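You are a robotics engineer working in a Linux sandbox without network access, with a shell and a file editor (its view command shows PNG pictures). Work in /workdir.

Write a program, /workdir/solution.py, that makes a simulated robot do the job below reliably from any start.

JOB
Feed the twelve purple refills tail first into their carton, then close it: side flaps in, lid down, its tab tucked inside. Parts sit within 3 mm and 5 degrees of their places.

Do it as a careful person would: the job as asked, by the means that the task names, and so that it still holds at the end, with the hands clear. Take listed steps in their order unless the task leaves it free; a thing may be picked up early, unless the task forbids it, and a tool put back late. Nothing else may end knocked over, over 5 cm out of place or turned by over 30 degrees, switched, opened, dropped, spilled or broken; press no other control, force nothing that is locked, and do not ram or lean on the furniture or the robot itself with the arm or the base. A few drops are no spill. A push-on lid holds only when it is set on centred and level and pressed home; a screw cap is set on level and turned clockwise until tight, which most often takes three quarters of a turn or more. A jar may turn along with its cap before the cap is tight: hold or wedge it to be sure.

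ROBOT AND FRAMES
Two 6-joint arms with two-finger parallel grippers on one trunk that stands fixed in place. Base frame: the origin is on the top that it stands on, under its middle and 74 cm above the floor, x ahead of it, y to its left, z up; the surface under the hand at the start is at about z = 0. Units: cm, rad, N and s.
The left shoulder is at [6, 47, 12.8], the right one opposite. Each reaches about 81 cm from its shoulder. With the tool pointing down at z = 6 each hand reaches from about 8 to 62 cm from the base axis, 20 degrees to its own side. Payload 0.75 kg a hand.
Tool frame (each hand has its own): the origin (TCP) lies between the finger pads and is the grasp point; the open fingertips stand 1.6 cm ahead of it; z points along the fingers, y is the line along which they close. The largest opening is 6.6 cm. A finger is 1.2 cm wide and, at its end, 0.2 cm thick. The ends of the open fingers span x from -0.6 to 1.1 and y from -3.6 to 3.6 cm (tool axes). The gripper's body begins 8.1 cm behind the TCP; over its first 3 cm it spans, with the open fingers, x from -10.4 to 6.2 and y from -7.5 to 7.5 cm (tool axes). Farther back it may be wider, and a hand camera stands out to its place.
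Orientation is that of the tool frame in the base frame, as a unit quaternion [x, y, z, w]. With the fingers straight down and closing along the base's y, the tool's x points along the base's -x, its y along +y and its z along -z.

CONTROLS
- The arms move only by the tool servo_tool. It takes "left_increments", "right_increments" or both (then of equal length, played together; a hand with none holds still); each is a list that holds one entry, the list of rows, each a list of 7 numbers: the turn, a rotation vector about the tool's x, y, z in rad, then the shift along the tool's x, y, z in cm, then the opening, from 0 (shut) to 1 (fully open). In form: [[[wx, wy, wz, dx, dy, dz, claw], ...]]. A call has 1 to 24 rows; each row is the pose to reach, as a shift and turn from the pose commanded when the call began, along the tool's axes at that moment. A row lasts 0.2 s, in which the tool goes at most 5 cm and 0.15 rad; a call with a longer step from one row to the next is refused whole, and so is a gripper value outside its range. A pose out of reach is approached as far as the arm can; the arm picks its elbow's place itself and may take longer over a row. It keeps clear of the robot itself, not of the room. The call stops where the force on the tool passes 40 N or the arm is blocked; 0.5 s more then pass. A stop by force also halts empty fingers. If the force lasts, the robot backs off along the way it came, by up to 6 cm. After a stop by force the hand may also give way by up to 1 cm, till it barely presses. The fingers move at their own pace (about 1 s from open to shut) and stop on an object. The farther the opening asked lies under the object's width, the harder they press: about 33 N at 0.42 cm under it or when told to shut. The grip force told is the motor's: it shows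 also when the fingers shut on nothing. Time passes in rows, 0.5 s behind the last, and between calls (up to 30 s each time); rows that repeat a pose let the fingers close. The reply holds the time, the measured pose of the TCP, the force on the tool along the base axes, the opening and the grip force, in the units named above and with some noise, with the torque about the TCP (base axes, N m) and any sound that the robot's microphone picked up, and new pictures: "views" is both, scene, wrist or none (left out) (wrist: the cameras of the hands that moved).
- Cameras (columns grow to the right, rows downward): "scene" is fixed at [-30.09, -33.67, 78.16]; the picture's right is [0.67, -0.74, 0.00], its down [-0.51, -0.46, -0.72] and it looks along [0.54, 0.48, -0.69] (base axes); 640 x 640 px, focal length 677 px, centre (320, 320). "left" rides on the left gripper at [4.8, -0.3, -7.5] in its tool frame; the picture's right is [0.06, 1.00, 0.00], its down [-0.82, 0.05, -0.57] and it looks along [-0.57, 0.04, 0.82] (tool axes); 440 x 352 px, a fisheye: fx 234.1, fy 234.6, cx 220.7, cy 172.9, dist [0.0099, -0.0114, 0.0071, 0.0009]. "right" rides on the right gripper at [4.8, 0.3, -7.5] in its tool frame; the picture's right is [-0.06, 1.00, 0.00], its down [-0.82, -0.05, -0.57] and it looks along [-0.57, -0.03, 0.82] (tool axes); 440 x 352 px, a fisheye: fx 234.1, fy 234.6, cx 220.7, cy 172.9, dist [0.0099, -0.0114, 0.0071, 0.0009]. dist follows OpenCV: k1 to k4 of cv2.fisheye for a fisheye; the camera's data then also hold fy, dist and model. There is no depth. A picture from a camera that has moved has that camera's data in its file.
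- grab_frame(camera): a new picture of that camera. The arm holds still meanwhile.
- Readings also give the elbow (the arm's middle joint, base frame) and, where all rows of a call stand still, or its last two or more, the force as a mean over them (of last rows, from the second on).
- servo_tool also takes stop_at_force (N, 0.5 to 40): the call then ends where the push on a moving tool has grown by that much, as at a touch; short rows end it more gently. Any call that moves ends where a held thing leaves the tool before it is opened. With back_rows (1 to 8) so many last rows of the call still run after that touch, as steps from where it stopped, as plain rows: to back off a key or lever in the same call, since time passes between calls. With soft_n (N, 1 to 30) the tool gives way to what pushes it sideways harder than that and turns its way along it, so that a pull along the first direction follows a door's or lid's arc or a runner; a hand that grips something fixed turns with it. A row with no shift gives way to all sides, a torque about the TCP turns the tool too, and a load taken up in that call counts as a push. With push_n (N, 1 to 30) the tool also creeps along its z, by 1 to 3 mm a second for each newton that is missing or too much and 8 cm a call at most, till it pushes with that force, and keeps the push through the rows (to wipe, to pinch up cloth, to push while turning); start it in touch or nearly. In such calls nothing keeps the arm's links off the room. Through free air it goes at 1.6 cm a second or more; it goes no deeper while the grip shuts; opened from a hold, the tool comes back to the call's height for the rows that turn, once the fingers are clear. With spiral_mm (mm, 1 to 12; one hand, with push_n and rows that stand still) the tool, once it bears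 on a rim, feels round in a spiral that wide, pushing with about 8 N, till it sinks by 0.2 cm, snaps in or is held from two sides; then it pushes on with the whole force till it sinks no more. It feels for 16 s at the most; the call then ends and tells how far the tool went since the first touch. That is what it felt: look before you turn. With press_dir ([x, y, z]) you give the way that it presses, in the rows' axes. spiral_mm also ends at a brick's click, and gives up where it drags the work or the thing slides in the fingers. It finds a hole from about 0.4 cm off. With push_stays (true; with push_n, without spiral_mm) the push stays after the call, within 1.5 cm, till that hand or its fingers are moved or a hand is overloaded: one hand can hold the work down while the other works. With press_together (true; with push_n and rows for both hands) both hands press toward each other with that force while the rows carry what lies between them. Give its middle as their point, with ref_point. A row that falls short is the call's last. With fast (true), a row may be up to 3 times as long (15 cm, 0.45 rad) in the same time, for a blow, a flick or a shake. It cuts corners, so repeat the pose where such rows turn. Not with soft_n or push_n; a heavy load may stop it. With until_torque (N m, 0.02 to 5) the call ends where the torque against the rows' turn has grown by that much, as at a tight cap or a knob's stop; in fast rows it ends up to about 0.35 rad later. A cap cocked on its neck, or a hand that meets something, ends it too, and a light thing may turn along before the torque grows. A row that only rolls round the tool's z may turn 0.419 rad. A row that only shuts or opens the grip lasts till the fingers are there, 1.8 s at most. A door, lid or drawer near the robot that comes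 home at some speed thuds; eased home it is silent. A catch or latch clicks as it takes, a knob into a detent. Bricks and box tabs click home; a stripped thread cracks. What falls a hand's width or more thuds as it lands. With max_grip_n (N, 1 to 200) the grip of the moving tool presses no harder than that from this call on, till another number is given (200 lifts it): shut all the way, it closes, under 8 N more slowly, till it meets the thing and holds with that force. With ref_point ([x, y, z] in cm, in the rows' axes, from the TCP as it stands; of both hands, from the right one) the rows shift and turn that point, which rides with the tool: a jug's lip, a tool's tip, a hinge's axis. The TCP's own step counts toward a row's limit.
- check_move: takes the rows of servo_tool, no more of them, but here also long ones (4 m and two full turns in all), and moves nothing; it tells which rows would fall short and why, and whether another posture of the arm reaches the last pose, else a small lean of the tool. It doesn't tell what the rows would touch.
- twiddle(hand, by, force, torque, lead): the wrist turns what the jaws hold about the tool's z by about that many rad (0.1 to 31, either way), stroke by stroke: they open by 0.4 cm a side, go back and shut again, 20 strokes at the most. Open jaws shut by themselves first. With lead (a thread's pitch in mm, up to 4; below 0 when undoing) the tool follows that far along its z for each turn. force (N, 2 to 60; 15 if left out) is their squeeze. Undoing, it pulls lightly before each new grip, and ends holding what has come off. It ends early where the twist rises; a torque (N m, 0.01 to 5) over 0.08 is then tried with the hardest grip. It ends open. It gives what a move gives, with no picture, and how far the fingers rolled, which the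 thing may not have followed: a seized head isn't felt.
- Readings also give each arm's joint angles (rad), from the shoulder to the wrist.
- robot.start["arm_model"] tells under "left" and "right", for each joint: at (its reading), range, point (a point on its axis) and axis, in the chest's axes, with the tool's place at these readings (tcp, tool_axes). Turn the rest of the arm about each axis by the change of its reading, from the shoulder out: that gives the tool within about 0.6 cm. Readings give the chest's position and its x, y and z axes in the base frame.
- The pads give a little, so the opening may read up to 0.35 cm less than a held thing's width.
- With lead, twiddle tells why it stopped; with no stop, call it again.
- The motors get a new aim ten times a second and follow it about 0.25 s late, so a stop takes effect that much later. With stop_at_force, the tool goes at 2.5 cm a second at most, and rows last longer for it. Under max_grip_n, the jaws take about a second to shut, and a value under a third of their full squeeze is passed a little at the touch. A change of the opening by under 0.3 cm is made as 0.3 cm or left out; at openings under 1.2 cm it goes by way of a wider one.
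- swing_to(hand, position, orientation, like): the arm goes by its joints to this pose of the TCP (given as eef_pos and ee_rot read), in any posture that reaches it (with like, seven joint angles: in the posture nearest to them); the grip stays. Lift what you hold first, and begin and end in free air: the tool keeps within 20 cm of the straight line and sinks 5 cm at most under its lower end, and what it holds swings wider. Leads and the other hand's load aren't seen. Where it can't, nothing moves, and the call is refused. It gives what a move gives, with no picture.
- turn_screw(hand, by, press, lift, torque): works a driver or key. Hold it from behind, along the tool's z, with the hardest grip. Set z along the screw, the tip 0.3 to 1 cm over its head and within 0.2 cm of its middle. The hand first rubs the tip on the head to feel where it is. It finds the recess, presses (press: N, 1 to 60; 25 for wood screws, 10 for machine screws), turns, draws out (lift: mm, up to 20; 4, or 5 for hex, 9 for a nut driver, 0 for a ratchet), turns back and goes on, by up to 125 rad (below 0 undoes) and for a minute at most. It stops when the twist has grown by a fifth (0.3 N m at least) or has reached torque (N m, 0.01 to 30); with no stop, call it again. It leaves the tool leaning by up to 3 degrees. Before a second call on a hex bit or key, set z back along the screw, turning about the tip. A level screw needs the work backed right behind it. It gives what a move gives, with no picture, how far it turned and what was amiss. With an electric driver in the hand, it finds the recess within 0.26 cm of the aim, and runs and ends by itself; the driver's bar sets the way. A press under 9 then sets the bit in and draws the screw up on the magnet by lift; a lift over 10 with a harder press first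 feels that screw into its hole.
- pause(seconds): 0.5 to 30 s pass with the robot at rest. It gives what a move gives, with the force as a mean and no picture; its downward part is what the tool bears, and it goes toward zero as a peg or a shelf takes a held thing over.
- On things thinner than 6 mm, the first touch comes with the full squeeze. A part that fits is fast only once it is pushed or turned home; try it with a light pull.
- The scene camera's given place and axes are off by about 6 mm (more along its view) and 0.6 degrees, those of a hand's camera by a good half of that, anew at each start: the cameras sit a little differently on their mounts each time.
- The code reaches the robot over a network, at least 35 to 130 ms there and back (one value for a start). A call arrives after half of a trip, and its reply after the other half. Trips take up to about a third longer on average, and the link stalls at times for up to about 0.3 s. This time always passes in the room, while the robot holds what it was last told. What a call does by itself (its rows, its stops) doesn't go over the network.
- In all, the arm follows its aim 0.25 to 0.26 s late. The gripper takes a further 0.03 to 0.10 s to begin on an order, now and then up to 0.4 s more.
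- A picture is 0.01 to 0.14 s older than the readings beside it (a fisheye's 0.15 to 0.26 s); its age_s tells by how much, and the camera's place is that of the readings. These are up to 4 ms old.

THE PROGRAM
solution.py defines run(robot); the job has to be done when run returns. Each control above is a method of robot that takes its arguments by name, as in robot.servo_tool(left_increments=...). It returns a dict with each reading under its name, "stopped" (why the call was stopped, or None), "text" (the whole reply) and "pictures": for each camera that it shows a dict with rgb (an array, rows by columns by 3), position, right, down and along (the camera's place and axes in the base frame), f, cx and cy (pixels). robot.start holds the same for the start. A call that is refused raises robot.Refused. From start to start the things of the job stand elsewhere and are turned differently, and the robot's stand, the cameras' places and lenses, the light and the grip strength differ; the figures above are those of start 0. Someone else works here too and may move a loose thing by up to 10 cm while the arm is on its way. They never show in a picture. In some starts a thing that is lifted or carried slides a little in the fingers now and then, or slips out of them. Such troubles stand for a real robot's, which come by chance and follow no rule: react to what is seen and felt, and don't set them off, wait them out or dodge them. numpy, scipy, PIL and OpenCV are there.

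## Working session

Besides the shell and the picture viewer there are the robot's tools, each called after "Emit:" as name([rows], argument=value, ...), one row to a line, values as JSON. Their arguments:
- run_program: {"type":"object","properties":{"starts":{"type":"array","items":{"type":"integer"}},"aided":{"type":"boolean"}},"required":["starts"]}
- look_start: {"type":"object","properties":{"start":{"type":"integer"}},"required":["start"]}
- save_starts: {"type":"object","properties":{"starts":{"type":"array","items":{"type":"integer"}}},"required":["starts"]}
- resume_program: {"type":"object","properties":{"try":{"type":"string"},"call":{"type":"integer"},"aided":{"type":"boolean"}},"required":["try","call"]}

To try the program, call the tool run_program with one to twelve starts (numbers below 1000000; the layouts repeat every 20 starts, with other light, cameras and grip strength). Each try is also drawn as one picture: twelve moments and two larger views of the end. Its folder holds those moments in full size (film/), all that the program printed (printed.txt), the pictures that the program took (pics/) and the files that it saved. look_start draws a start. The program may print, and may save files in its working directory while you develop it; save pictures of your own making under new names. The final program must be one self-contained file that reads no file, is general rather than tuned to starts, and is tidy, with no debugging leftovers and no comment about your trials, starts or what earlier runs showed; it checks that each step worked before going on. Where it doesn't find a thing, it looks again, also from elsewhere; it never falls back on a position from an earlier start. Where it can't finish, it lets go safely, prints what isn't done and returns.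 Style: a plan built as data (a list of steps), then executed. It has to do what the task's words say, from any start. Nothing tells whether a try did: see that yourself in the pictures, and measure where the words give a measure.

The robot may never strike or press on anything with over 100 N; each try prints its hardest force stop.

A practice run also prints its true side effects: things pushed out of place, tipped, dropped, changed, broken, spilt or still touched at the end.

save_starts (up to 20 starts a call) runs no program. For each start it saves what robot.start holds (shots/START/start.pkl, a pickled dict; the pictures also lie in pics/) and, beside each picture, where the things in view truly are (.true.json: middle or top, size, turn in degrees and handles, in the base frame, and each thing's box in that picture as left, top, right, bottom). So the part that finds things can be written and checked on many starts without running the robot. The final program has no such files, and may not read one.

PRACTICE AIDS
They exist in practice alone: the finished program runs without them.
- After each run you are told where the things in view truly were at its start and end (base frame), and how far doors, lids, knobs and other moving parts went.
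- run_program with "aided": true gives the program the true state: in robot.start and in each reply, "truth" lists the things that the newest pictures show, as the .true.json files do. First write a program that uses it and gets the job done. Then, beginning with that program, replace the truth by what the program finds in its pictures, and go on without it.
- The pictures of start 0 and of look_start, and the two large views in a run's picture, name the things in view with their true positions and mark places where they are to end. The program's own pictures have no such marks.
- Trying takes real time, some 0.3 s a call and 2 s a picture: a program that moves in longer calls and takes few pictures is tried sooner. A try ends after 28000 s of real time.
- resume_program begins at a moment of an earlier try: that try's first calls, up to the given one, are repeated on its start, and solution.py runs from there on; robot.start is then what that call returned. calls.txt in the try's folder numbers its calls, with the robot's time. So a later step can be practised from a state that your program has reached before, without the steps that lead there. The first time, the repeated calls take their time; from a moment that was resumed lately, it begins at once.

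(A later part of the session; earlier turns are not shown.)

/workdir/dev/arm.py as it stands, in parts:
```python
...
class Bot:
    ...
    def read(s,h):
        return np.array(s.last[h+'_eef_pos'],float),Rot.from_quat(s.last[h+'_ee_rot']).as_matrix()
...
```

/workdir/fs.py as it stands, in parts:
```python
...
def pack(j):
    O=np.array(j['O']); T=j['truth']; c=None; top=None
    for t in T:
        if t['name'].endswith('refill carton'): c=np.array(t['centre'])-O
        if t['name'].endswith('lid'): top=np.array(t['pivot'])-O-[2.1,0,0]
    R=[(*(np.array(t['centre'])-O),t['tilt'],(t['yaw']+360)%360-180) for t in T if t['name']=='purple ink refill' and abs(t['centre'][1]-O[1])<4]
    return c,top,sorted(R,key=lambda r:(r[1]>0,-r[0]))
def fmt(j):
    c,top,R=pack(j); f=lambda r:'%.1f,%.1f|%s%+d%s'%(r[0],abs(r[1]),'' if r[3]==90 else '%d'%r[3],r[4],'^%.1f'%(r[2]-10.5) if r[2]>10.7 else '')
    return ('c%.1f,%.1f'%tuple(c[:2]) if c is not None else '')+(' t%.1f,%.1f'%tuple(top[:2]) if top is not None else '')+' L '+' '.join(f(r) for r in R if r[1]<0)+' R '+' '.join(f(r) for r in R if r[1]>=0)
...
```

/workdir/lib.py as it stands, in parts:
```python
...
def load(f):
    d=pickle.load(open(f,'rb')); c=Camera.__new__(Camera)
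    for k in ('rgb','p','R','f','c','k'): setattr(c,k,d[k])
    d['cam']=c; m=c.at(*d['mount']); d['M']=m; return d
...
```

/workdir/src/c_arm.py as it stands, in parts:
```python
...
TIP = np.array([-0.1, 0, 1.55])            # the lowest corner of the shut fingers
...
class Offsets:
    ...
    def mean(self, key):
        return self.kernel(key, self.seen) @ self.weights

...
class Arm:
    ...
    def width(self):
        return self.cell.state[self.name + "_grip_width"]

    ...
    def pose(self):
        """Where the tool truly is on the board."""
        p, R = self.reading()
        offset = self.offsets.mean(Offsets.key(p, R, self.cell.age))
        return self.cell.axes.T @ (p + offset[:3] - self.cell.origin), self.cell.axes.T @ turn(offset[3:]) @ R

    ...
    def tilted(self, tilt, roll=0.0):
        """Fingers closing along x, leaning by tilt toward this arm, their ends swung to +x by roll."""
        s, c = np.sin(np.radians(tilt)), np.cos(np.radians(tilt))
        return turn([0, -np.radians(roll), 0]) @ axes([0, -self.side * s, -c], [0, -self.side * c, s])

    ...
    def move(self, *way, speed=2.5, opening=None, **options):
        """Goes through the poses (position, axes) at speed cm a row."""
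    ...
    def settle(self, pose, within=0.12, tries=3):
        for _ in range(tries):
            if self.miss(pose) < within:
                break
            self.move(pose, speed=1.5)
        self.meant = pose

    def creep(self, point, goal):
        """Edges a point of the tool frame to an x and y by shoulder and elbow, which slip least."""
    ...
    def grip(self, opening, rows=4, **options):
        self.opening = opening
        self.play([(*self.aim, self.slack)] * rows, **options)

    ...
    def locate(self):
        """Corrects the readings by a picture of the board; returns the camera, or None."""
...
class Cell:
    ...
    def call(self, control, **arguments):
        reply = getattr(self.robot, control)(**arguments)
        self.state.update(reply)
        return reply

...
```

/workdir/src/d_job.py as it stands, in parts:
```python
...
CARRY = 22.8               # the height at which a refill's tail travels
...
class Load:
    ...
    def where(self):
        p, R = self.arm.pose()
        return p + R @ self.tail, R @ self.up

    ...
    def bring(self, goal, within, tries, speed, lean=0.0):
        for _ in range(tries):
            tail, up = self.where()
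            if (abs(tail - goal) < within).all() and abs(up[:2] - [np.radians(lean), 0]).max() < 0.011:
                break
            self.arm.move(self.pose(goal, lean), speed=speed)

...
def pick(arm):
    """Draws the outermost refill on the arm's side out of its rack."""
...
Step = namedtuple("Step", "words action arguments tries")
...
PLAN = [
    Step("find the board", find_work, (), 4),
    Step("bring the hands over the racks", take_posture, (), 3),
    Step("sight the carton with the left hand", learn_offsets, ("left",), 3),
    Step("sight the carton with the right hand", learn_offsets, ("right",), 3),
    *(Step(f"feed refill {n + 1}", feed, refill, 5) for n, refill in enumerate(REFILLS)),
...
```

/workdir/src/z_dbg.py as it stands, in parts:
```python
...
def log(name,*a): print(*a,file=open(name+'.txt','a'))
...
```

View /workdir/v/a.png

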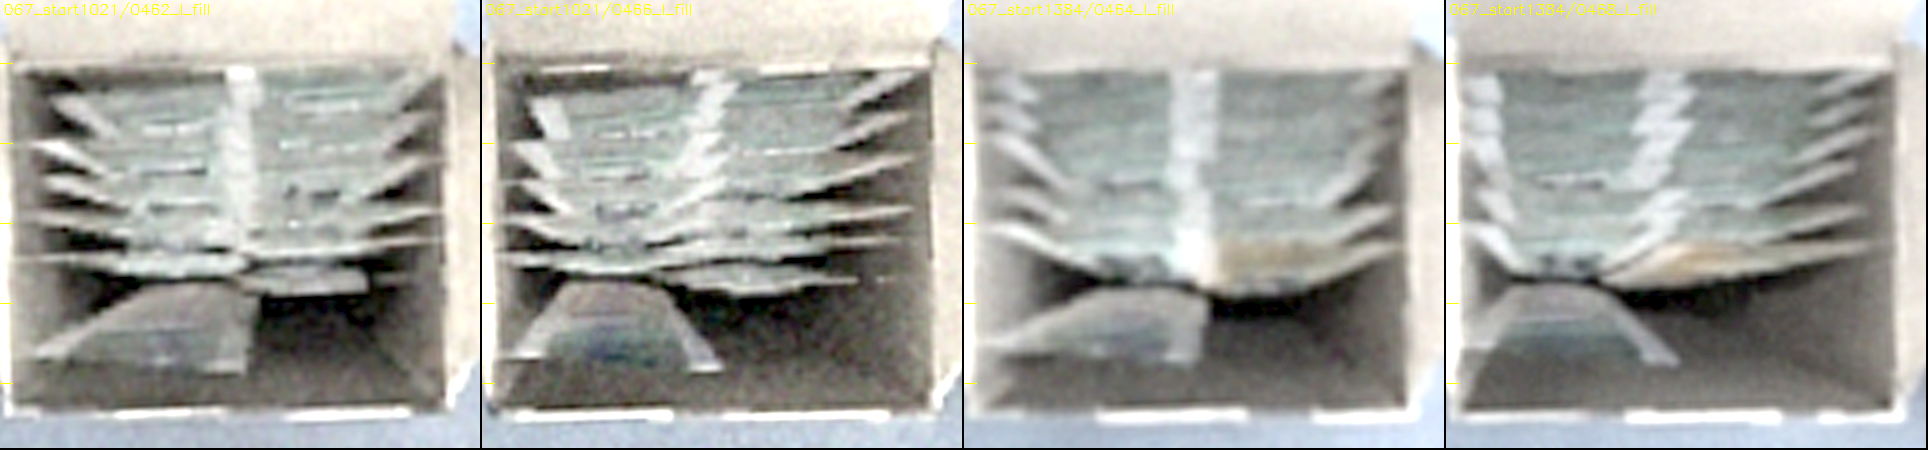

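```bash
cd /workdir; cat > src/e48.py <<'EOF'
def tong(arm,x,y,z,tilt=55):
    R=arm.tilted(tilt); return np.array([x,y*arm.side,z])-R@TIP,R
def profile(R,x,edge,z,tilt=70):
    out=[]
    R.move(tong(R,x,edge+.8,z,tilt),opening=1.6,speed=1); R.locate(); R.settle(tong(R,x,edge+.3,z,tilt),.1,3)
    for d in (0,.15,.3,.45,.6,.8,1.1,1.5):
        R.creep(TIP,[x,(edge-d)*R.side]); p,Q=R.pose(); tip=p+Q@TIP
        R.grip(0,6,max_grip_n=2); w=np.mean([R.width()]+[cell_pause(R) for _ in range(2)]); f=R.cell.state[R.name+'_gripper_force']
        R.grip(1.6,3); out.append('%.2f:%.2f'%(edge-tip[1]*R.side,w))
    log('thick','z %.1f f %.1f'%(tip[2],f),*out)
    R.move(tong(R,x,edge+.8,z,tilt),speed=.5)
def cell_pause(R): R.cell.call('pause',seconds=.5); return R.width()
def gauge(cell,attempt):
    L,R=cell.arms.values()
    pick(L); load=L.load; here=load.where()[0]
    L.move(load.pose([*here[:2],CARRY])); L.move(load.pose([-4,0,CARRY+1])); L.locate(); load.bring([-4,-2,CARRY+1],[.1,.1,.3],4,1); L.locate()
    tail,up=load.where(); log('thick','tail',tail,up)
    R.move(tong(R,-4,12,25,70),opening=1.6); R.locate()
    for h in (0.4,2,4.5,7,10):
        q=tail+h*up; profile(R,q[0],-q[1]+1.35,q[2])
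    R.move(tong(R,-4,15,28,60)); R.move(tong(R,-4,27,24,60)); R.move(tong(R,-4,26,19,60)); R.locate()
    for z in (18.8,17.5,16,14,11): profile(R,-4,23.85,z,60)
PLAN[4:]=[Step('gauge',gauge,(),1)]
def put_back(arm): pass
EOF
./st.sh 067_start1021 4; ./mk.sh a_geo.py b_board.py c_arm.py d_job.py z_dbg.py s_state.py e48.py
```

```text
/workdir/runs/067_start1021/state_4_27.txt
```

Emit:
resume_program(try="067_start1021", call=27, aided=true)

```text
start 1021: the program ran to its end; ended at 1145 s after 929 calls; force stops 0; side effects: dozen refill is still touched; picture: runs/068_start1021/film.png
truly, at the start (base frame, cm): purple ink refill middle [14.8, 14.0, 10.3], turned 180.0 degrees; purple ink refill middle [22.8, 14.0, 10.3], turned 180.0 degrees; purple ink refill middle [14.8, 18.5, 10.3], turned 180.0 degrees; purple ink refill middle [22.8, 18.5, 10.3], turned 180.0 degrees; purple ink refill middle [14.8, 23.0, 10.3], turned 180.0 degrees; purple ink refill middle [22.8, 23.0, 10.3], turned 180.0 degrees; purple ink refill middle [14.8, -13.0, 10.3], turned 180.0 degrees; purple ink refill middle [22.8, -13.0, 10.3], turned 180.0 degrees; purple ink refill middle [14.8, -17.5, 10.3], turned 180.0 degrees; purple ink refill middle [22.8, -17.5, 10.3], turned 180.0 degrees; purple ink refill middle [14.8, -22.0, 10.3], turned 180.0 degrees; purple ink refill middle [22.8, -22.0, 10.3], turned 180.0 degrees; purple ink carton tuck tab middle [23.4, 0.5, 24.1], turned to 12.0 degrees (shut 100.0, open 0.0); purple ink carton lid middle [22.0, 0.5, 21.7], turned to 122.0 degrees (shut 0.0, open 150.0); purple ink carton left flap middle [19.0, 3.6, 21.1], turned to 112.0 degrees (shut 0.0, open 140.0); purple ink carton right flap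 middle [19.0, -2.7, 21.0], turned to 118.0 degrees (shut 0.0, open 140.0)
truly, at the end (base frame, cm): purple ink refill middle [15.4, 22.5, 10.3], turned 176.0 degrees; purple ink refill middle [23.4, 22.2, 10.3], turned 176.0 degrees; purple ink refill middle [15.6, 27.0, 10.3], turned 176.0 degrees; purple ink refill middle [23.6, 26.7, 10.3], turned 176.0 degrees; purple ink refill middle [14.9, 0.8, 32.3], turned 85.0 degrees; purple ink refill middle [23.7, 31.2, 10.3], turned 176.0 degrees; purple ink refill middle [14.5, -4.4, 10.3], turned 176.0 degrees; purple ink refill middle [22.6, -4.7, 10.3], turned 176.0 degrees; purple ink refill middle [14.4, -8.9, 10.3], turned 176.0 degrees; purple ink refill middle [22.4, -9.2, 10.3], turned 176.0 degrees; purple ink refill middle [14.4, -13.4, 10.3], turned 178.0 degrees; purple ink refill middle [22.3, -13.7, 10.3], turned 176.0 degrees; purple ink carton tuck tab middle [23.5, 8.7, 24.2], turned to 12.0 degrees (shut 100.0, open 0.0); purple ink carton right flap middle [19.0, 5.7, 21.0], turned to 118.0 degrees (shut 0.0, open 140.0); purple ink carton lid middle [22.2, 8.8, 21.7], turned to 121.1 degrees (shut 0.0, open 150.0); purple ink carton left flap middle [19.3, 12.0, 21.1], turned to 112.0 degrees (shut 0.0, open 140.0)
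truly, parts that move: purple ink carton tuck tab turns from 100 (shut) to 0 (open) degrees: 12 at the start, 12 to 12 on the way, 12 at the end; purple ink carton lid turns from 0 (shut) to 150 (open) degrees: 122 at the start, 121.1 to 122 on the way, 121.1 at the end; purple ink carton left flap turns from 0 (shut) to 140 (open) degrees: 112 at the start, 112 to 112 on the way, 112 at the end; purple ink carton right flap turns from 0 (shut) to 140 (open) degrees: 118 at the start, 118 to 118 on the way, 118 at the end
Done: twelve refills are in the carton, and it is closed.
lef 112 lid 121.1 rig 118 tuc 12 [2.2 8.3]
```

```bash
cd /workdir; cat runs/068*/thick.txt
```

```text
tail [-3.74  0.49 23.54] [-0.   -0.01  1.  ]
z 29.8 f 3.9 0.03:0.40 0.12:0.40 0.30:0.34 0.51:0.40 0.62:0.34 0.85:0.40 1.13:0.37 1.55:0.40
z 32.0 f 3.5 -0.07:0.34 0.08:0.40 0.29:0.34 0.43:0.40 0.57:0.36 0.74:0.40 1.03:0.37 1.50:0.40
z 33.7 f 11.7 0.04:0.37 0.13:0.34 0.24:0.40 0.39:0.34 0.56:0.40 0.87:0.34 1.04:0.40 1.44:0.37
z 40.0 f 3.9 -0.05:0.37 0.08:0.40 0.23:0.34 0.42:0.40 0.53:0.34 0.78:0.40 1.03:1.64 1.43:1.71
z 41.2 f 4.6 0.02:0.34 0.12:0.37 0.26:0.34 0.43:0.40 0.56:0.34 0.75:1.40 1.05:1.71 1.39:1.77
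z 24.1 f 0.1 -0.02:0.00 0.18:0.00 0.29:0.00 0.40:0.00 0.62:0.00 0.76:0.00 1.10:0.00 1.44:0.00
z 23.5 f 0.1 -0.03:0.00 0.12:0.00 0.24:0.00 0.41:0.00 0.55:0.00 0.75:0.00 1.12:0.00 1.49:0.00
z 20.6 f 0.1 -0.05:0.00 0.13:0.00 0.27:0.00 0.44:0.00 0.64:0.00 0.78:0.00 1.09:0.00 1.44:0.00
z 18.1 f 0.0 -0.04:0.00 0.13:0.00 0.26:0.00 0.40:0.00 0.54:0.00 0.78:0.00 1.07:0.00 1.49:0.00
z 15.2 f 0.0 -0.07:0.00 0.21:0.00 0.33:0.00 0.42:0.00 0.56:0.00 0.83:0.00 1.09:0.03 1.50:0.06
```

```bash
cd /workdir; cat > src/e48.py <<'EOF'
def tong(arm,x,y,z,tilt=55):
    R=arm.tilted(tilt); return np.array([x,y*arm.side,z])-R@TIP,R
def profile(R,x,edge,z,tilt=70):
    out=[]
    R.move(tong(R,x,edge+1.3,z,tilt),opening=1.6,speed=1); R.locate(); R.settle(tong(R,x,edge+1.0,z,tilt),.1,3)
    for d in np.arange(-.9,.75,.08):
        R.move(tong(R,x,edge-d,z,tilt),speed=.5); p,Q=R.pose(); tip=p+Q@[.86,0,1.64]
        R.grip(0,6,max_grip_n=2); w=np.mean([R.width()]+[cell_pause(R) for _ in range(2)]); f=R.cell.state[R.name+'_gripper_force']
        R.grip(1.6,3); out.append((edge-tip[1]*R.side,w))
    log('thick','z %.1f x %.2f f %.1f'%(tip[2],tip[0],f),*['%.2f:%.2f'%o for o in sorted(out)])
    R.move(tong(R,x,edge+1.3,z,tilt),speed=.5)
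def cell_pause(R): R.cell.call('pause',seconds=.5); return R.width()
def gauge(cell,attempt):
    L,R=cell.arms.values()
    pick(L); load=L.load; here=load.where()[0]
    L.move(load.pose([*here[:2],CARRY])); L.move(load.pose([-4,1,CARRY+1])); L.locate(); load.bring([-4,1,CARRY+1],[.1,.1,.3],4,1); L.locate()
    tail,up=load.where(); log('thick','tail',tail,up)
    R.move(tong(R,-4,12,25,70),opening=1.6); R.locate()
    for h in (1,6,11):
        q=tail+h*up; profile(R,q[0],-q[1]+1.35,q[2])
PLAN[4:]=[Step('gauge',gauge,(),1)]
def put_back(arm): pass
EOF
./mk.sh a_geo.py b_board.py c_arm.py d_job.py z_dbg.py s_state.py e48.py
```

```text
(no output)
```

Emit:
resume_program(try="067_start1021", call=27, aided=true)

```text
start 1021: the program ran to its end; ended at 517 s after 351 calls; force stops 0; side effects: dozen refill is still touched; picture: runs/069_start1021/film.png
truly, at the start (base frame, cm): purple ink refill middle [14.8, 14.0, 10.3], turned 180.0 degrees; purple ink refill middle [22.8, 14.0, 10.3], turned 180.0 degrees; purple ink refill middle [14.8, 18.5, 10.3], turned 180.0 degrees; purple ink refill middle [22.8, 18.5, 10.3], turned 180.0 degrees; purple ink refill middle [14.8, 23.0, 10.3], turned 180.0 degrees; purple ink refill middle [22.8, 23.0, 10.3], turned 180.0 degrees; purple ink refill middle [14.8, -13.0, 10.3], turned 180.0 degrees; purple ink refill middle [22.8, -13.0, 10.3], turned 180.0 degrees; purple ink refill middle [14.8, -17.5, 10.3], turned 180.0 degrees; purple ink refill middle [22.8, -17.5, 10.3], turned 180.0 degrees; purple ink refill middle [14.8, -22.0, 10.3], turned 180.0 degrees; purple ink refill middle [22.8, -22.0, 10.3], turned 180.0 degrees; purple ink carton tuck tab middle [23.4, 0.5, 24.1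], turned to 12.0 degrees (shut 100.0, open 0.0); purple ink carton lid middle [22.0, 0.5, 21.7], turned to 122.0 degrees (shut 0.0, open 150.0); purple ink carton left flap middle [19.0, 3.6, 21.1], turned to 112.0 degrees (shut 0.0, open 140.0); purple ink carton right flap middle [19.0, -2.7, 21.0], turned to 118.0 degrees (shut 0.0, open 140.0)
truly, at the end (base frame, cm): purple ink refill middle [15.4, 21.5, 10.3], turned 174.0 degrees; purple ink refill middle [23.4, 21.3, 10.3], turned 174.0 degrees; purple ink refill middle [15.5, 26.0, 10.3], turned 174.0 degrees; purple ink refill middle [23.6, 25.8, 10.3], turned 174.0 degrees; purple ink refill middle [14.5, 2.3, 33.1], turned 94.0 degrees; purple ink refill middle [23.7, 30.3, 10.3], turned 174.0 degrees; purple ink refill middle [14.5, -5.4, 10.3], turned 174.0 degrees; purple ink refill middle [22.5, -5.7, 10.3], turned 174.0 degrees; purple ink refill middle [14.4, -9.9, 10.3], turned 174.0 degrees; purple ink refill middle [22.4, -10.2, 10.3], turned 174.0 degrees; purple ink refill middle [14.5, -14.4, 10.3], turned 178.0 degrees; purple ink refill middle [22.2, -14.7, 10.3], turned 174.0 degrees; purple ink carton right flap middle [19.0, 4.8, 21.0], turned to 118.1 degrees (shut 0.0, open 140.0); purple ink carton tuck tab middle [23.4, 7.8, 24.2], turned to 12.0 degrees (shut 100.0, open 0.0); purple ink carton lid middle [22.2, 7.8, 21.7], turned to 120.0 degrees (shut 0.0, open 150.0); purple ink carton left flap middle [19.2, 11.0, 21.1], turned to 112.1 degrees (shut 0.0, open 140.0)
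truly, parts that move: purple ink carton tuck tab turns from 100 (shut) to 0 (open) degrees: 12 at the start, 12 to 12 on the way, 12 at the end; purple ink carton lid turns from 0 (shut) to 150 (open) degrees: 122 at the start, 120 to 122 on the way, 120 at the end; purple ink carton left flap turns from 0 (shut) to 140 (open) degrees: 112 at the start, 112 to 112.1 on the way, 112.1 at the end; purple ink carton right flap turns from 0 (shut) to 140 (open) degrees: 118 at the start, 118 to 118.1 on the way, 118.1 at the end
[247] STOP gauge stopped in row 4 (right hand): the held thing left the tool; the comma
Done: twelve refills are in the carton, and it is closed.
lef 112.1 lid 120 rig 118.1 tuc 12 [2.2 7.4]
```

```bash
cd /workdir; cat runs/069*/thick.txt
```

```text
tail [-4.02  0.93 23.85] [0. 0. 1.]
z 25.9 x -4.19 f 0.1 -0.54:0.00 -0.43:0.00 -0.40:0.00 -0.33:0.00 -0.23:0.00 -0.12:0.00 -0.06:0.00 0.08:0.00 0.09:0.03 0.20:0.00 0.26:0.00 0.34:0.00 0.38:0.03 0.50:0.00 0.53:0.00 0.66:0.00 0.71:0.00 0.82:0.00 0.85:0.03 0.92:0.00 1.10:0.00
z 31.0 x -3.92 f 3.6 -0.52:0.06 -0.50:0.00 -0.33:0.00 -0.30:0.00 -0.15:0.00 -0.15:0.00 0.04:0.00 0.06:0.00 0.06:0.00 0.14:0.00 0.26:0.00 0.33:0.00 0.39:0.00 0.55:0.00 0.56:0.00 0.71:0.00 0.74:0.00 0.84:0.00 0.88:0.00 0.93:0.00 1.14:0.22
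z 35.7 x -4.09 f 15.6 -0.52:0.00 -0.43:0.00 -0.37:0.00 -0.31:0.00 -0.15:0.00 -0.14:0.00 -0.02:0.00 0.01:0.00 0.05:0.00 0.16:0.00 0.18:0.00 0.35:0.00 0.36:0.00 0.51:0.00 0.60:0.15 0.72:0.22 0.78:0.09 0.82:0.22 0.96:0.28 0.96:0.28 1.07:0.31
```

```bash
cd /workdir; python3 - <<'EOF'
s=open('src/e48.py').read()
s=s.replace("R.move(tong(R,-4,12,25,70),opening=1.6); R.locate()","R.move(tong(R,-4,14,30,55),opening=1.6); R.locate()").replace("for h in (1,6,11):","for h in (2,7,12):").replace("z,tilt=70):","z,tilt=55):").replace("np.arange(-.9,.75,.08)","np.arange(-.6,1.1,.08)")
open('src/e48.py','w').write(s)
EOF
./mk.sh a_geo.py b_board.py c_arm.py d_job.py z_dbg.py s_state.py e48.py
```

```text
(no output)
```

Emit:
resume_program(try="067_start1021", call=27, aided=true)

```text
start 1021: the program ran to its end; ended at 536 s after 370 calls; force stops 0; side effects: dozen refill is still touched; picture: runs/070_start1021/film.png
truly, at the start (base frame, cm): purple ink refill middle [14.8, 14.0, 10.3], turned 180.0 degrees; purple ink refill middle [22.8, 14.0, 10.3], turned 180.0 degrees; purple ink refill middle [14.8, 18.5, 10.3], turned 180.0 degrees; purple ink refill middle [22.8, 18.5, 10.3], turned 180.0 degrees; purple ink refill middle [14.8, 23.0, 10.3], turned 180.0 degrees; purple ink refill middle [22.8, 23.0, 10.3], turned 180.0 degrees; purple ink refill middle [14.8, -13.0, 10.3], turned 180.0 degrees; purple ink refill middle [22.8, -13.0, 10.3], turned 180.0 degrees; purple ink refill middle [14.8, -17.5, 10.3], turned 180.0 degrees; purple ink refill middle [22.8, -17.5, 10.3], turned 180.0 degrees; purple ink refill middle [14.8, -22.0, 10.3], turned 180.0 degrees; purple ink refill middle [22.8, -22.0, 10.3], turned 180.0 degrees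; purple ink carton tuck tab middle [23.4, 0.5, 24.1], turned to 12.0 degrees (shut 100.0, open 0.0); purple ink carton lid middle [22.0, 0.5, 21.7], turned to 122.0 degrees (shut 0.0, open 150.0); purple ink carton left flap middle [19.0, 3.6, 21.1], turned to 112.0 degrees (shut 0.0, open 140.0); purple ink carton right flap middle [19.0, -2.7, 21.0], turned to 118.0 degrees (shut 0.0, open 140.0)
truly, at the end (base frame, cm): purple ink refill middle [14.8, 14.0, 10.3], turned 173.0 degrees; purple ink refill middle [22.8, 14.0, 10.3], turned 173.0 degrees; purple ink refill middle [14.8, 18.5, 10.3], turned 174.0 degrees; purple ink refill middle [22.8, 18.5, 10.3], turned 174.0 degrees; purple ink refill middle [14.8, 2.9, 33.4], turned 87.0 degrees; purple ink refill middle [22.8, 23.0, 10.3], turned 174.0 degrees; purple ink refill middle [14.8, -13.0, 10.3], turned 114.0 degrees; purple ink refill middle [22.8, -13.0, 10.3], turned 114.0 degrees; purple ink refill middle [14.8, -17.5, 10.3], turned 52.0 degrees; purple ink refill middle [22.8, -17.5, 10.3], turned 53.0 degrees; purple ink refill middle [14.8, -22.0, 10.3], turned 26.0 degrees; purple ink refill middle [22.8, -22.0, 10.3], turned 27.0 degrees; purple ink carton tuck tab middle [23.4, 0.5, 24.1], turned to 12.0 degrees (shut 100.0, open 0.0); purple ink carton right flap middle [19.0, -2.7, 21.0], turned to 118.0 degrees (shut 0.0, open 140.0); purple ink carton lid middle [22.0, 0.5, 21.7], turned to 122.0 degrees (shut 0.0, open 150.0); purple ink carton left flap middle [19.0, 3.6, 21.1], turned to 112.0 degrees (shut 0.0, open 140.0)
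truly, parts that move: purple ink carton tuck tab turns from 100 (shut) to 0 (open) degrees: 12 at the start, 12 to 12 on the way, 12 at the end; purple ink carton lid turns from 0 (shut) to 150 (open) degrees: 122 at the start, 122 to 122 on the way, 122 at the end; purple ink carton left flap turns from 0 (shut) to 140 (open) degrees: 112 at the start, 112 to 112 on the way, 112 at the end; purple ink carton right flap turns from 0 (shut) to 140 (open) degrees: 118 at the start, 118 to 118 on the way, 118 at the end
[189] STOP gauge stopped in row 4 (right hand): the held thing left the tool; the comma
[306] STOP gauge stopped in row 4 (right hand): the held thing left the tool; the comma
[312] STOP gauge stopped in row 6 (right hand): the held thing left the tool; the comma
Done: twelve refills are in the carton, and it is closed.
lef 112 lid 122 rig 118 tuc 12 [2.1 0. ]
```

```bash
cd /workdir; cat runs/070*/thick.txt
```

```text
tail [-4.02  1.33 23.93] [-0.   -0.01  1.  ]
z 26.7 x -4.16 f 12.8 -0.21:0.25 0.11:0.31 0.15:0.28 0.30:0.37 0.34:0.34 0.41:0.34 0.41:0.37 0.45:0.37 0.52:0.34 0.67:0.37 0.79:0.34 0.88:0.37 0.92:0.34 1.06:0.40 1.08:0.34 1.24:0.40 1.25:0.34 1.31:0.40 1.32:0.40 1.37:0.34 1.55:0.40 1.74:0.34
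z 31.5 x -4.04 f 13.5 -0.01:0.00 0.13:0.00 0.21:0.00 0.25:0.00 0.36:0.00 0.36:0.00 0.49:0.25 0.56:0.00 0.58:0.00 0.71:0.00 0.83:0.28 0.93:0.19 0.95:0.25 1.06:0.28 1.12:0.28 1.24:0.40 1.28:0.31 1.37:0.37 1.45:0.37 1.55:0.34 1.59:0.34 1.61:0.37
z 36.9 x -4.10 f 4.2 0.05:0.00 0.10:0.00 0.13:0.00 0.20:0.00 0.33:0.00 0.44:0.00 0.49:0.00 0.58:0.25 0.63:0.22 0.65:0.22 0.75:0.31 0.86:0.34 1.03:0.37 1.05:0.37 1.13:0.37 1.21:0.34 1.22:0.34 1.38:0.37 1.42:0.34 1.51:0.37 1.56:0.34 1.78:0.40
```

```bash
cd /workdir; python3 - <<'EOF'
import json,glob,numpy as np,collections
from fs import pack
H={k:collections.Counter() for k in ('tail','mid','head')}; S={k:collections.Counter() for k in H}
seen=set()
for f in glob.glob('runs/*/truth.txt'):
  for l in open(f):
    try: j=json.loads(l); c,top,R=pack(j)
    except Exception: continue
    R=[r for r in R if r[2]<10.7]
    if top is None or abs(top[1])>.25: continue
    for a in R:
      for b in R:
        if a[1]<0<b[1] and abs(a[0]-b[0])<.75:
          key=(f,round(a[0],1),round(a[1],1),a[3],round(b[0],1),round(b[1],1),b[3])
          if key in seen: continue
          seen.add(key); dl=9*np.radians(b[3]-a[3]); dx=a[0]-b[0]; s=round(b[1]-a[1],1)
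          if a[3]==b[3]: H['mid'][s,round(abs(dx),1)]+=1
          else:
            lo,hi=dx-dl,dx+dl
            if lo*hi<0: S['mid'][s]+=1
            elif abs(lo)<abs(hi): H['tail'][s,round(abs(lo),1)]+=1
            else: H['head'][s,round(abs(hi),1)]+=1
for k in H:
    print(k,'   dx=',*['%4.1f'%d for d in np.arange(0,.71,.1)])
    for s in np.arange(1.7,2.85,.1): print('ysum %.1f  '%s,*['%4d'%H[k][round(s,1),round(d,1)] for d in np.arange(0,.71,.1)],'  crossing',S['mid'][round(s,1)] if k=='mid' else '')
EOF
```

```text
tail    dx=  0.0  0.1  0.2  0.3  0.4  0.5  0.6  0.7
ysum 1.7      0    0    0    0    0    0    0    0   crossing 
ysum 1.8      0    0    0    0    0    0    0    0   crossing 
ysum 1.9      0    0    0    0    0    0    0    0   crossing 
ysum 2.0      0    0    1    4    4    0    0    0   crossing 
ysum 2.1      0    0    0    0    0    0    0    0   crossing 
ysum 2.2      0    0    1    0    2    0    0    0   crossing 
ysum 2.3      0    1    2    3    4    1    0    0   crossing 
ysum 2.4      0    0    3    5    9    2    0    0   crossing 
ysum 2.5      0    1    6    6    4    1    0    0   crossing 
ysum 2.6      0    0    0    0    0    0    0    0   crossing 
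ysum 2.7      0    0    0    0    0    0    0    0   crossing 
ysum 2.8      0    0    0    0    0    0    0    0   crossing 
mid    dx=  0.0  0.1  0.2  0.3  0.4  0.5  0.6  0.7
ysum 1.7      0    0    0    1    2    0    0    0   crossing 0
ysum 1.8      0    0    0    2    4    0    1    0   crossing 0
ysum 1.9      0    0    0    7   11    0    0    0   crossing 0
ysum 2.0      0    0    0   22   35   11    0    0   crossing 0
ysum 2.1      0    0    1   15   10    4    0    1   crossing 0
ysum 2.2      0    1    2   16   16    1    3    1   crossing 1
ysum 2.3      0    6   39   63   34    7    3    4   crossing 5
ysum 2.4      4   11   96  183   59    7    9    3   crossing 8
ysum 2.5      7   19  116  139   45   11   11    9   crossing 16
ysum 2.6      0    0   10   16    1    1    1    0   crossing 2
ysum 2.7      0    0    0    0    0    0    0    0   crossing 0
ysum 2.8      0    0    0    0    0    0    0    0   crossing 0
head    dx=  0.0  0.1  0.2  0.3  0.4  0.5  0.6  0.7
ysum 1.7      0    0    0    1    0    0    0    0   crossing 
ysum 1.8      0    0    1    0    0    0    0    0   crossing 
ysum 1.9      1    5    0    0    0    0    0    0   crossing 
ysum 2.0      0    5    6    1    0    0    0    0   crossing 
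ysum 2.1      0    5    2    0    0    2    0    0   crossing 
ysum 2.2      1    5    7    0    2    2    0    0   crossing 
ysum 2.3     25   25    7    1   14   17    0    0   crossing 
ysum 2.4     75   96   26    2   27   22    0    0   crossing 
ysum 2.5    114  123   13    4   45   55    0    0   crossing 
ysum 2.6     18   10    0    0    3    6    0    0   crossing 
ysum 2.7      0    0    0    0    0    0    0    0   crossing 
ysum 2.8      0    0    0    0    0    0    0    0   crossing 
```

```bash
cd /workdir; python3 - <<'EOF'
import json,glob,numpy as np,collections,re
from fs import pack
rows={}
for f in sorted(glob.glob('runs/*/truth.txt')):
  for l in open(f):
    try: j=json.loads(l); c,top,R=pack(j)
    except Exception: continue
    if top is None or abs(top[1])>.25 or any(r[2]>10.7 for r in R): continue
    S=sorted(R,key=lambda r:-r[0])
    for i in range(len(S)-6):
        W=S[i:i+7]
        if not all(W[k][1]*W[k+1][1]<0 for k in range(6)): continue
        x=np.array([w[0] for w in W]); ln=9*np.radians([90-w[3] for w in W]); k=np.arange(7)
        A=np.c_[-k/2,np.ones(7),k%2]; fit=lambda v:np.linalg.lstsq(A,v,rcond=None)[0][0]
        ys=np.mean([abs(W[k][1]-W[k+1][1]) for k in range(6)])
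        rows[f,tuple(x.round(1))]=(f[5:8],ys,fit(x-ln),fit(x),fit(x+ln))
V=np.array([r[1:] for r in rows.values()]); print(len(V))
for lo,hi in ((1.9,2.2),(2.2,2.33),(2.33,2.4),(2.4,2.47),(2.47,2.7)):
    m=(V[:,0]>=lo)&(V[:,0]<hi)
    if m.any(): print('ysum',lo,hi,m.sum(),*['%s %s'%(n,np.percentile(V[m,i],[0,10,50,90]).round(2)) for i,n in ((1,'tail'),(2,'mid'),(3,'head'))])
by=collections.defaultdict(list)
for r in rows.values(): by[r[0]].append(r[1:])
for k,v in by.items(): print(k,len(v),np.median(v,0).round(2),end=' | ')
EOF
grep -l "refill 12" runs/04[0-9]*/log.txt | tail -4 | while read f; do grep "feed refill 12" $f | cut -c1-260; done
```

```text
783
ysum 1.9 2.2 4 tail [0.68 0.69 0.71 0.72] mid [0.64 0.64 0.65 0.66] head [0.59 0.59 0.6  0.61]
ysum 2.2 2.33 207 tail [0.64 0.67 0.71 0.74] mid [0.56 0.59 0.64 0.75] head [0.44 0.47 0.58 0.77]
ysum 2.33 2.4 185 tail [0.61 0.64 0.69 0.74] mid [0.54 0.56 0.6  0.75] head [0.39 0.43 0.52 0.8 ]
ysum 2.4 2.47 323 tail [0.61 0.66 0.69 0.72] mid [0.5  0.52 0.54 0.61] head [0.31 0.36 0.39 0.54]
ysum 2.47 2.7 64 tail [0.6  0.66 0.68 0.71] mid [0.5  0.5  0.52 0.54] head [0.32 0.34 0.37 0.39]
049 18 [2.39 0.67 0.63 0.59] | 053 10 [2.35 0.8  0.63 0.45] | 054 46 [2.32 0.71 0.61 0.51] | 055 61 [2.32 0.71 0.61 0.52] | 056 144 [2.33 0.72 0.59 0.46] | 057 52 [2.37 0.65 0.61 0.55] | 059 27 [2.28 0.69 0.67 0.66] | 060 6 [2.28 0.68 0.68 0.68] | 061 27 [2.27 0.69 0.66 0.61] | 062 29 [2.3  0.68 0.64 0.57] | 063 6 [2.28 0.68 0.68 0.68] | 064 77 [2.43 0.69 0.55 0.4 ] | 065 138 [2.43 0.7  0.54 0.39] | 066 102 [2.47 0.69 0.53 0.36] | 067 40 [2.37 0.66 0.62 0.57] | 425 feed refill 12 (1.8 -1.3|88) (1.0 -1.2|87) (0.4 -1.2|87) (-0.2 -1.2|87) (-0.9 -1.2|87) (-1.6 -1.0|87) (1.6 1.2|87) (1.1 1.3|87) (0.5 1.2|87) (-0.2 1.3|87) (-0.8 1.2|87) (-1.4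 1.1|87)
412 feed refill 12 (1.9 -1.3|88) (1.2 -1.3|87) (0.6 -1.3|87) (-0.1 -1.0|87) (-0.7 -1.3|87) (-1.3 -1.3|86) (1.7 1.2|88) (1.2 1.2|88) (0.5 1.2|87) (0.0 1.2|87) (-0.7 1.1|86) (-1.4 1.1|86)
431 feed refill 12 (1.9 -0.7|89) (1.0 -1.3|89) (0.5 -1.1|89) (-0.2 -1.2|88) (-0.8 -1.2|88) (-1.6 -1.3|87) (1.6 1.2|89) (1.0 1.2|89) (0.3 1.2|88) (-0.3 1.2|88) (-1.0 1.2|88) (-1.5 1.1|88)
432 feed refill 12 (1.8 -1.2|88) (1.0 -1.0|87) (0.4 -1.2|87) (-0.3 -1.1|87) (-0.9 -1.2|87) (-1.5 -1.1|86) (1.5 0.6|88) (1.0 1.3|88) (0.3 1.3|87) (-0.3 1.3|87) (-0.9 1.3|87) (-1.5 1.3|87)
```

```bash
cd /workdir; for f in runs/048*/log.txt runs/047*/log.txt; do echo $f; grep -E "feed refill 12|fold|lid|tuck" $f | cut -d' ' -f2- | sed -e 's/ the//;s/fold in//' | cut -c1-230; done 2>/dev/null | head -60; ls runs | cut -c1-3 | uniq -c | tr '\n' ' '
```

```text
runs/048_start1626/log.txt
feed refill 12 (1.8 -1.2|88) (1.1 -1.1|87) (0.5 -1.3|87) (-0.2 -1.3|87) (-0.8 -1.2|87) (-1.4 -1.2|87) (1.6 1.3|88) (1.1 1.2|88) (0.4 1.2|87) (-0.2 1.3|87) (-0.8 1.2|87) (-1.4 1.2|87)
 right flap (1.8 -1.3|88) (1.1 -1.2|87) (0.4 -1.3|87) (-0.2 -1.3|87) (-0.8 -1.2|87) (-1.5 -1.2|87) (1.6 1.2|88) (1.0 1.2|88) (0.4 1.2|87) (-0.2 1.2|87) (-0.9 1.2|87) (-1.5 1.2|87)
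 left flap (1.8 -1.3|88) (1.1 -1.2|87) (0.4 -1.3|87) (-0.2 -1.3|86) (-0.8 -1.2|86) (-1.5 -1.2|86) (1.6 1.2|88) (1.1 1.2|88) (0.4 1.2|87) (-0.2 1.2|87) (-0.9 1.2|87) (-1.5 1.2|87)
bring lid down (-0.7 -1.2|86) (-1.4 -1.2|86) (1.7 1.2|88) (1.2 1.2|88) (0.5 1.2|87) (-0.1 1.2|87) (-1.4 1.2|87)
tuck in tab 
runs/048_start1747/log.txt
feed refill 12 (1.8 -1.2|89) (1.2 -1.3|88) (0.5 -1.3|87) (-0.2 -1.3|87) (-0.8 -1.3|87) (-1.5 -1.2|86) (1.7 1.2|88) (1.1 1.2|88) (0.4 1.2|87) (0.0 0.9|87) (-0.8 1.2|86) (-1.4 1.2|86)
 right flap (1.8 -1.3|89) (1.1 -1.3|88) (0.4 -1.4|88) (-0.3 -1.3|87) (-0.9 -1.3|87) (-1.5 -1.2|86) (1.7 1.2|88) (1.1 1.2|88) (0.4 1.2|87) (0.0 0.9|87) (-0.8 1.1|86) (-1.4 1.2|86)
 left flap (0.4 -1.4|88) (-0.3 -1.3|87) (-0.9 -1.3|87) (-1.5 -1.2|86) (1.7 1.2|88) (1.1 1.2|88) (0.4 1.2|87) (-0.1 0.9|87) (-0.8 1.1|86) (-1.4 1.2|86)
bring lid down (-1.6 -1.1|87) (1.8 1.2|88) (1.1 1.2|89) (0.4 1.2|88) (0.0 0.9|88) (-0.8 1.2|87) (-1.4 1.2|87)
tuck in tab 
runs/048_start3013/log.txt
feed refill 12 (1.8 -1.3|88) (1.0 -1.2|87) (0.4 -1.2|87) (-0.2 -1.2|87) (-0.9 -1.2|87) (-1.6 -1.0|87) (1.6 1.2|87) (1.1 1.3|87) (0.5 1.2|87) (-0.2 1.3|87) (-0.8 1.2|87) (-1.4 1.1|87)
 right flap (1.8 -1.1|88) (1.0 -1.1|87) (0.4 -1.1|87) (-0.3 -1.1|87) (-0.9 -1.1|87) (-1.6 -0.9|87) (1.6 1.4|88) (1.1 1.4|87) (0.4 1.3|87) (-0.2 1.4|87) (-0.8 1.3|87) (-1.4 1.3|86)
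 left flap (0.4 -1.2|87) (-0.2 -1.2|87) (-0.9 -1.2|87) (-1.6 -1.0|86) (1.6 1.3|88) (1.1 1.3|88) (0.5 1.2|87) (-0.2 1.3|87) (-1.4 1.2|87)
bring lid down (1.7 1.2|88) (1.2 1.3|88) (0.6 1.2|87) (-0.1 1.3|87) (-1.3 1.2|86)
tuck in tab 
runs/048_start3136/log.txt
feed refill 12 (1.9 -1.3|88) (1.2 -1.3|87) (0.6 -1.3|87) (-0.1 -1.0|87) (-0.7 -1.3|87) (-1.3 -1.3|86) (1.7 1.2|88) (1.2 1.2|88) (0.5 1.2|87) (0.0 1.2|87) (-0.7 1.1|86) (-1.4 1.1|86)
 right flap (1.9 -1.3|88) (1.2 -1.3|87) (0.6 -1.3|87) (-0.1 -1.0|87) (-0.7 -1.3|87) (-1.3 -1.3|86) (1.7 1.2|88) (1.2 1.2|88) (0.5 1.2|87) (0.0 1.2|87) (-0.7 1.1|86) (-1.4 1.1|86)
 left flap (1.2 -1.3|87) (0.6 -1.3|87) (-0.1 -1.0|87) (-0.7 -1.3|87) (-1.3 -1.3|86) (1.7 1.2|88) (1.2 1.2|88) (0.5 1.2|87) (0.0 1.2|87) (-0.7 1.1|86) (-1.4 1.1|86)
bring lid down (-1.3 -1.2|86) (1.8 1.2|88) (1.2 1.2|88) (0.6 1.2|87) (0.0 1.2|87) (-1.3 1.1|86)
tuck in tab 
runs/047_start1021/log.txt
tuck in tab 
      1 002       1 003       1 004       1 005       1 006       1 007       1 008       3 009       1 010       1 011       1 012       1 013       3 014       2 015       1 016       1 017       2 018       2 019       1 020       2 021       3 022       1 023       1 024       1 025       1 026       1 027       1 028       1 029       1 030       2 031       3 032       1 033       1 034       1 035       1 036       1 037       1 038       6 039       3 040       8 041       1 042       6 043       1 044      12 045       1 046       1 047       4 048       2 049       1 050       1 051       3 052       2 053       2 054       1 055       1 056       3 057       3 058       3 059       1 060       1 061       1 062       1 063       1 064       1 065       1 066       2 067       1 068       1 069       1 070 
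```

```bash
cd /workdir; for d in runs/049* runs/052* runs/053*; do [ -f $d/truth.txt ] && { echo $d; python3 fs.py steps $d | tail -1 | cut -c1-230; grep -n "^REFILLS\|^X=\|^PLAN\[4" $d/solution.py | cut -c1-220; }; done; python3 - <<'EOF'
import pickle,glob,numpy as np
from fs import fmt
for f in sorted(glob.glob('runs/04[58]*/*top.pkl')):
    d=pickle.load(open(f,'rb'))
    if d['truth'] and any(t['name']=='purple ink refill' for t in d['truth']): print(f[5:],fmt(dict(O=d['O'],truth=d['truth'])))
EOF
```

```text
runs/049_start3013
  end  t-0.1,0.0 L 1.9,0.7|89-8 1.0,1.3|89+1 0.5,1.1|89-7 -0.2,1.2|88+7 -0.8,1.2|88-9 -1.6,1.3|87+2 R 1.6,1.2|89+1 1.0,1.2|89+11 0.3,1.2|88+1 -0.3,1.2|88+6 -1.0,1.2|88+0 -1.5,1.1|88+11
991:REFILLS = [(("left", "right", "right", "left")[n % 4], min(-0.2, 0.22 - 0.17 * n),
runs/049_start3136
  end  t-0.1,0.1 L 1.8,1.2|88-1 1.0,1.0|87+9 0.4,1.2|87+0 -0.3,1.1|87+7 -0.9,1.2|87-1 -1.5,1.1|86+6 R 1.5,0.6|88-6 1.0,1.3|88+3 0.3,1.3|87-7 -0.3,1.3|87+1 -0.9,1.3|87-6 -1.5,1.3|87+2
991:REFILLS = [(("left", "right", "right", "left")[n % 4], min(-0.2, 0.22 - 0.17 * n),
runs/052_start1021
  1  t-0.1,-0.1 L -0.2,1.2|103-180 R 
991:REFILLS = [(("left", "right", "right", "left")[n % 4], min(-0.2, 0.22 - 0.17 * n),
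1233:X=lambda n:1.73-0.69*(n//2)+STAG*(1-2*(n%2))
1234:PLAN[4:16]=[Step(f"feed refill {n + 1}", feed, (("left","right")[n%2], max(-1.95,min(-0.2,X(n)-0.6)), X(n), 5.6 if n<4 else 5.1), 1) for n in range(12)]
runs/052_start1384
  4  t-0.0,0.0 L 2.1,1.3|+178 1.3,1.0|-6 R 1.8,1.3|+179 0.4,1.3|94+179
991:REFILLS = [(("left", "right", "right", "left")[n % 4], min(-0.2, 0.22 - 0.17 * n),
1233:X=lambda n:1.73-0.69*(n//2)+STAG*(1-2*(n%2))
1234:PLAN[4:16]=[Step(f"feed refill {n + 1}", feed, (("left","right")[n%2], max(-1.95,min(-0.2,X(n)-0.6)), X(n), 5.6 if n<4 else 5.1), 1) for n in range(12)]
runs/052_start3013
  1  t-0.1,-0.1 L -0.3,1.3|103+179 R 
991:REFILLS = [(("left", "right", "right", "left")[n % 4], min(-0.2, 0.22 - 0.17 * n),
1233:X=lambda n:1.73-0.69*(n//2)+STAG*(1-2*(n%2))
1234:PLAN[4:16]=[Step(f"feed refill {n + 1}", feed, (("left","right")[n%2], max(-1.95,min(-0.2,X(n)-0.6)), X(n), 5.6 if n<4 else 5.1), 1) for n in range(12)]
runs/053_start1021
  end c0.0,0.1 t-0.0,0.1 L 1.2,1.1|86-1 0.7,1.2|85+0 0.0,1.2|83-1 -0.6,1.1|83+4 R 1.6,1.3|87+2 1.0,1.3|86-3 0.4,1.2|84-2 -0.2,1.1|83-5 -0.9,1.0|83-6
991:REFILLS = [(("left", "right", "right", "left")[n % 4], min(-0.2, 0.22 - 0.17 * n),
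1244:X=lambda n:1.73-0.69*(n//2)+STAG*(1-2*(n%2))
1245:PLAN[4:16]=[Step(f"feed refill {n + 1}", feed, (("left","right")[n%2], max(-1.95,min(-0.2,X(n)-0.6)), X(n), 19.1 if n<10 else 20.4), 1) for n in range(2,12)]
045_start1021/0456_l_top.pkl c0.1,0.0 t-0.0,0.0 L -0.2,1.2|87+7 -1.2,1.3|89-3 R 1.7,1.2|88-1 1.2,1.2|88+4 0.5,1.0|87-6 -0.2,0.9|87+8 -1.1,1.2|89-9 -1.8,1.2|89+4
045_start1142/0473_l_top.pkl c0.0,-0.1 t-0.0,-0.1 L -1.4,1.3|86+5 R 1.7,1.2|88-1 1.2,1.1|88+4 0.5,1.2|87-5 -0.1,1.2|87+3
045_start1263/0478_l_top.pkl c-0.1,0.1 t-0.1,0.1 L 0.5,1.2|87-7 -0.2,1.1|87+5 -0.9,1.1|87-6 -1.6,0.9|87+4 R 1.6,1.3|88+0 1.1,1.3|88+8 0.4,1.3|87-1 -0.2,1.3|87+4 -1.3,1.3|87+1
045_start1384/0453_l_top.pkl c-0.1,0.0 t-0.1,0.0 L -1.5,1.2|87+6 R 1.7,1.1|88-4 1.2,1.2|88+5 0.4,1.2|87-3 -0.1,1.2|87+3 -1.4,1.3|87+0
045_start1505/0479_l_top.pkl c-0.1,0.0 t-0.1,0.0 L -0.2,1.2|86+5 -0.8,1.2|86-9 -1.5,1.2|86+5 R 1.7,1.3|88-2 1.2,1.2|88+3 0.4,1.2|87-4 -0.2,1.3|87+1 -1.4,1.3|86+2
045_start1626/0450_l_top.pkl c-0.1,0.1 t-0.1,0.0 L -0.7,1.3|87-2 R 1.9,1.2|89+0 1.4,1.3|89+1 0.7,1.3|88+0 0.2,1.3|88+1 -0.5,1.3|87-1 -1.0,1.3|87+1 -1.4,0.1|88+75^0.6
045_start1747/0461_l_top.pkl c-0.1,0.3 t-0.1,0.3 L -0.9,0.9|+8 R 1.6,1.6|+9 1.0,1.6|+17 0.3,1.6|+9 -0.4,1.6|+17 -1.1,1.6|+9 -1.8,1.6|+16
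045_start1868/0477_l_top.pkl c0.0,0.0 t-0.0,0.0 L -0.7,1.2|87-4 -1.5,1.0|87+3 R 1.7,1.3|88-4 1.2,1.3|88+2 0.5,1.3|87-5 -0.2,1.3|87+7 -0.8,1.3|87-4 -1.3,1.3|87+0
045_start1989/0486_l_top.pkl c0.0,0.0 t-0.0,0.0 L  R 1.8,1.2|88+4 1.1,1.3|87-1 0.4,1.3|87+1 -0.3,1.3|86-1 -0.7,1.0|86+14 -1.1,1.0|86+4 -1.5,0.1|86+65^0.6
045_start2110/0485_l_top.pkl c0.0,0.0 t-0.0,0.0 L  R 1.7,1.3|88-1 1.1,1.2|88+8 0.4,1.1|87-5 -0.1,1.2|87+3 -0.9,1.3|87+0 -1.4,1.2|87+7
045_start2231/0483_l_top.pkl c0.0,0.0 t-0.1,0.0 L -0.8,0.9|86-10 -1.5,1.2|86+5 R 1.7,1.3|88-2 1.1,1.3|88+6 0.5,1.3|87-2 -0.1,1.3|87+3 -1.4,1.3|86+0
045_start2352/0449_l_top.pkl c0.0,0.0 t-0.1,-0.1 L -1.5,1.1|87+4 R 1.7,1.2|88-1 1.1,1.0|88+12 0.4,1.2|87-1 -0.1,1.0|87+9 -0.8,1.2|87-3 -1.3,1.2|87+5
045_start2352/0496_l_top.pkl c0.0,0.0 t-0.0,0.0 L -1.5,1.1|87+4 R -0.8,1.3|87-4 -1.3,1.3|87+4
048_start1626/0473_l_top.pkl c0.0,0.0 t-0.0,-0.1 L -0.7,1.2|86-11 -1.4,1.2|86+7 R 1.7,1.2|88+0 1.2,1.2|88+8 0.5,1.2|87-2 -0.1,1.2|87+1 -1.4,1.2|87+6
048_start1747/0476_l_top.pkl c0.0,0.0 t-0.0,-0.1 L -1.6,1.1|87-1 R 1.8,1.2|88-2 1.1,1.2|89+7 0.4,1.2|88+0 0.0,0.9|88+9 -0.8,1.2|87-6 -1.4,1.2|87+3
048_start1747/0518_l_top.pkl c0.0,0.0 t-0.0,0.0 L -1.0,1.1|88-14 -1.7,1.0|88-1 R -0.9,1.3|88-6 -1.5,1.3|88+4
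048_start3013/0480_l_top.pkl c0.0,0.0 t-0.0,0.0 L  R 1.7,1.2|88-4 1.2,1.3|88+0 0.6,1.2|87-9 -0.1,1.3|87+0 -1.3,1.2|86+7
048_start3136/0465_l_top.pkl c0.0,-0.1 t-0.0,-0.1 L -1.3,1.2|86+6 R 1.8,1.2|88-2 1.2,1.2|88+6 0.6,1.2|87-3 0.0,1.2|87+3 -1.3,1.1|86+8
048_start3136/0518_l_top.pkl c0.0,0.0 t-0.0,-0.1 L -1.4,1.2|86+5 R -1.3,1.2|86+7
048_start3136/0524_l_top.pkl c0.0,0.0 t-0.0,-0.1 L -1.4,1.2|86+5 R -1.3,1.2|86+7
```

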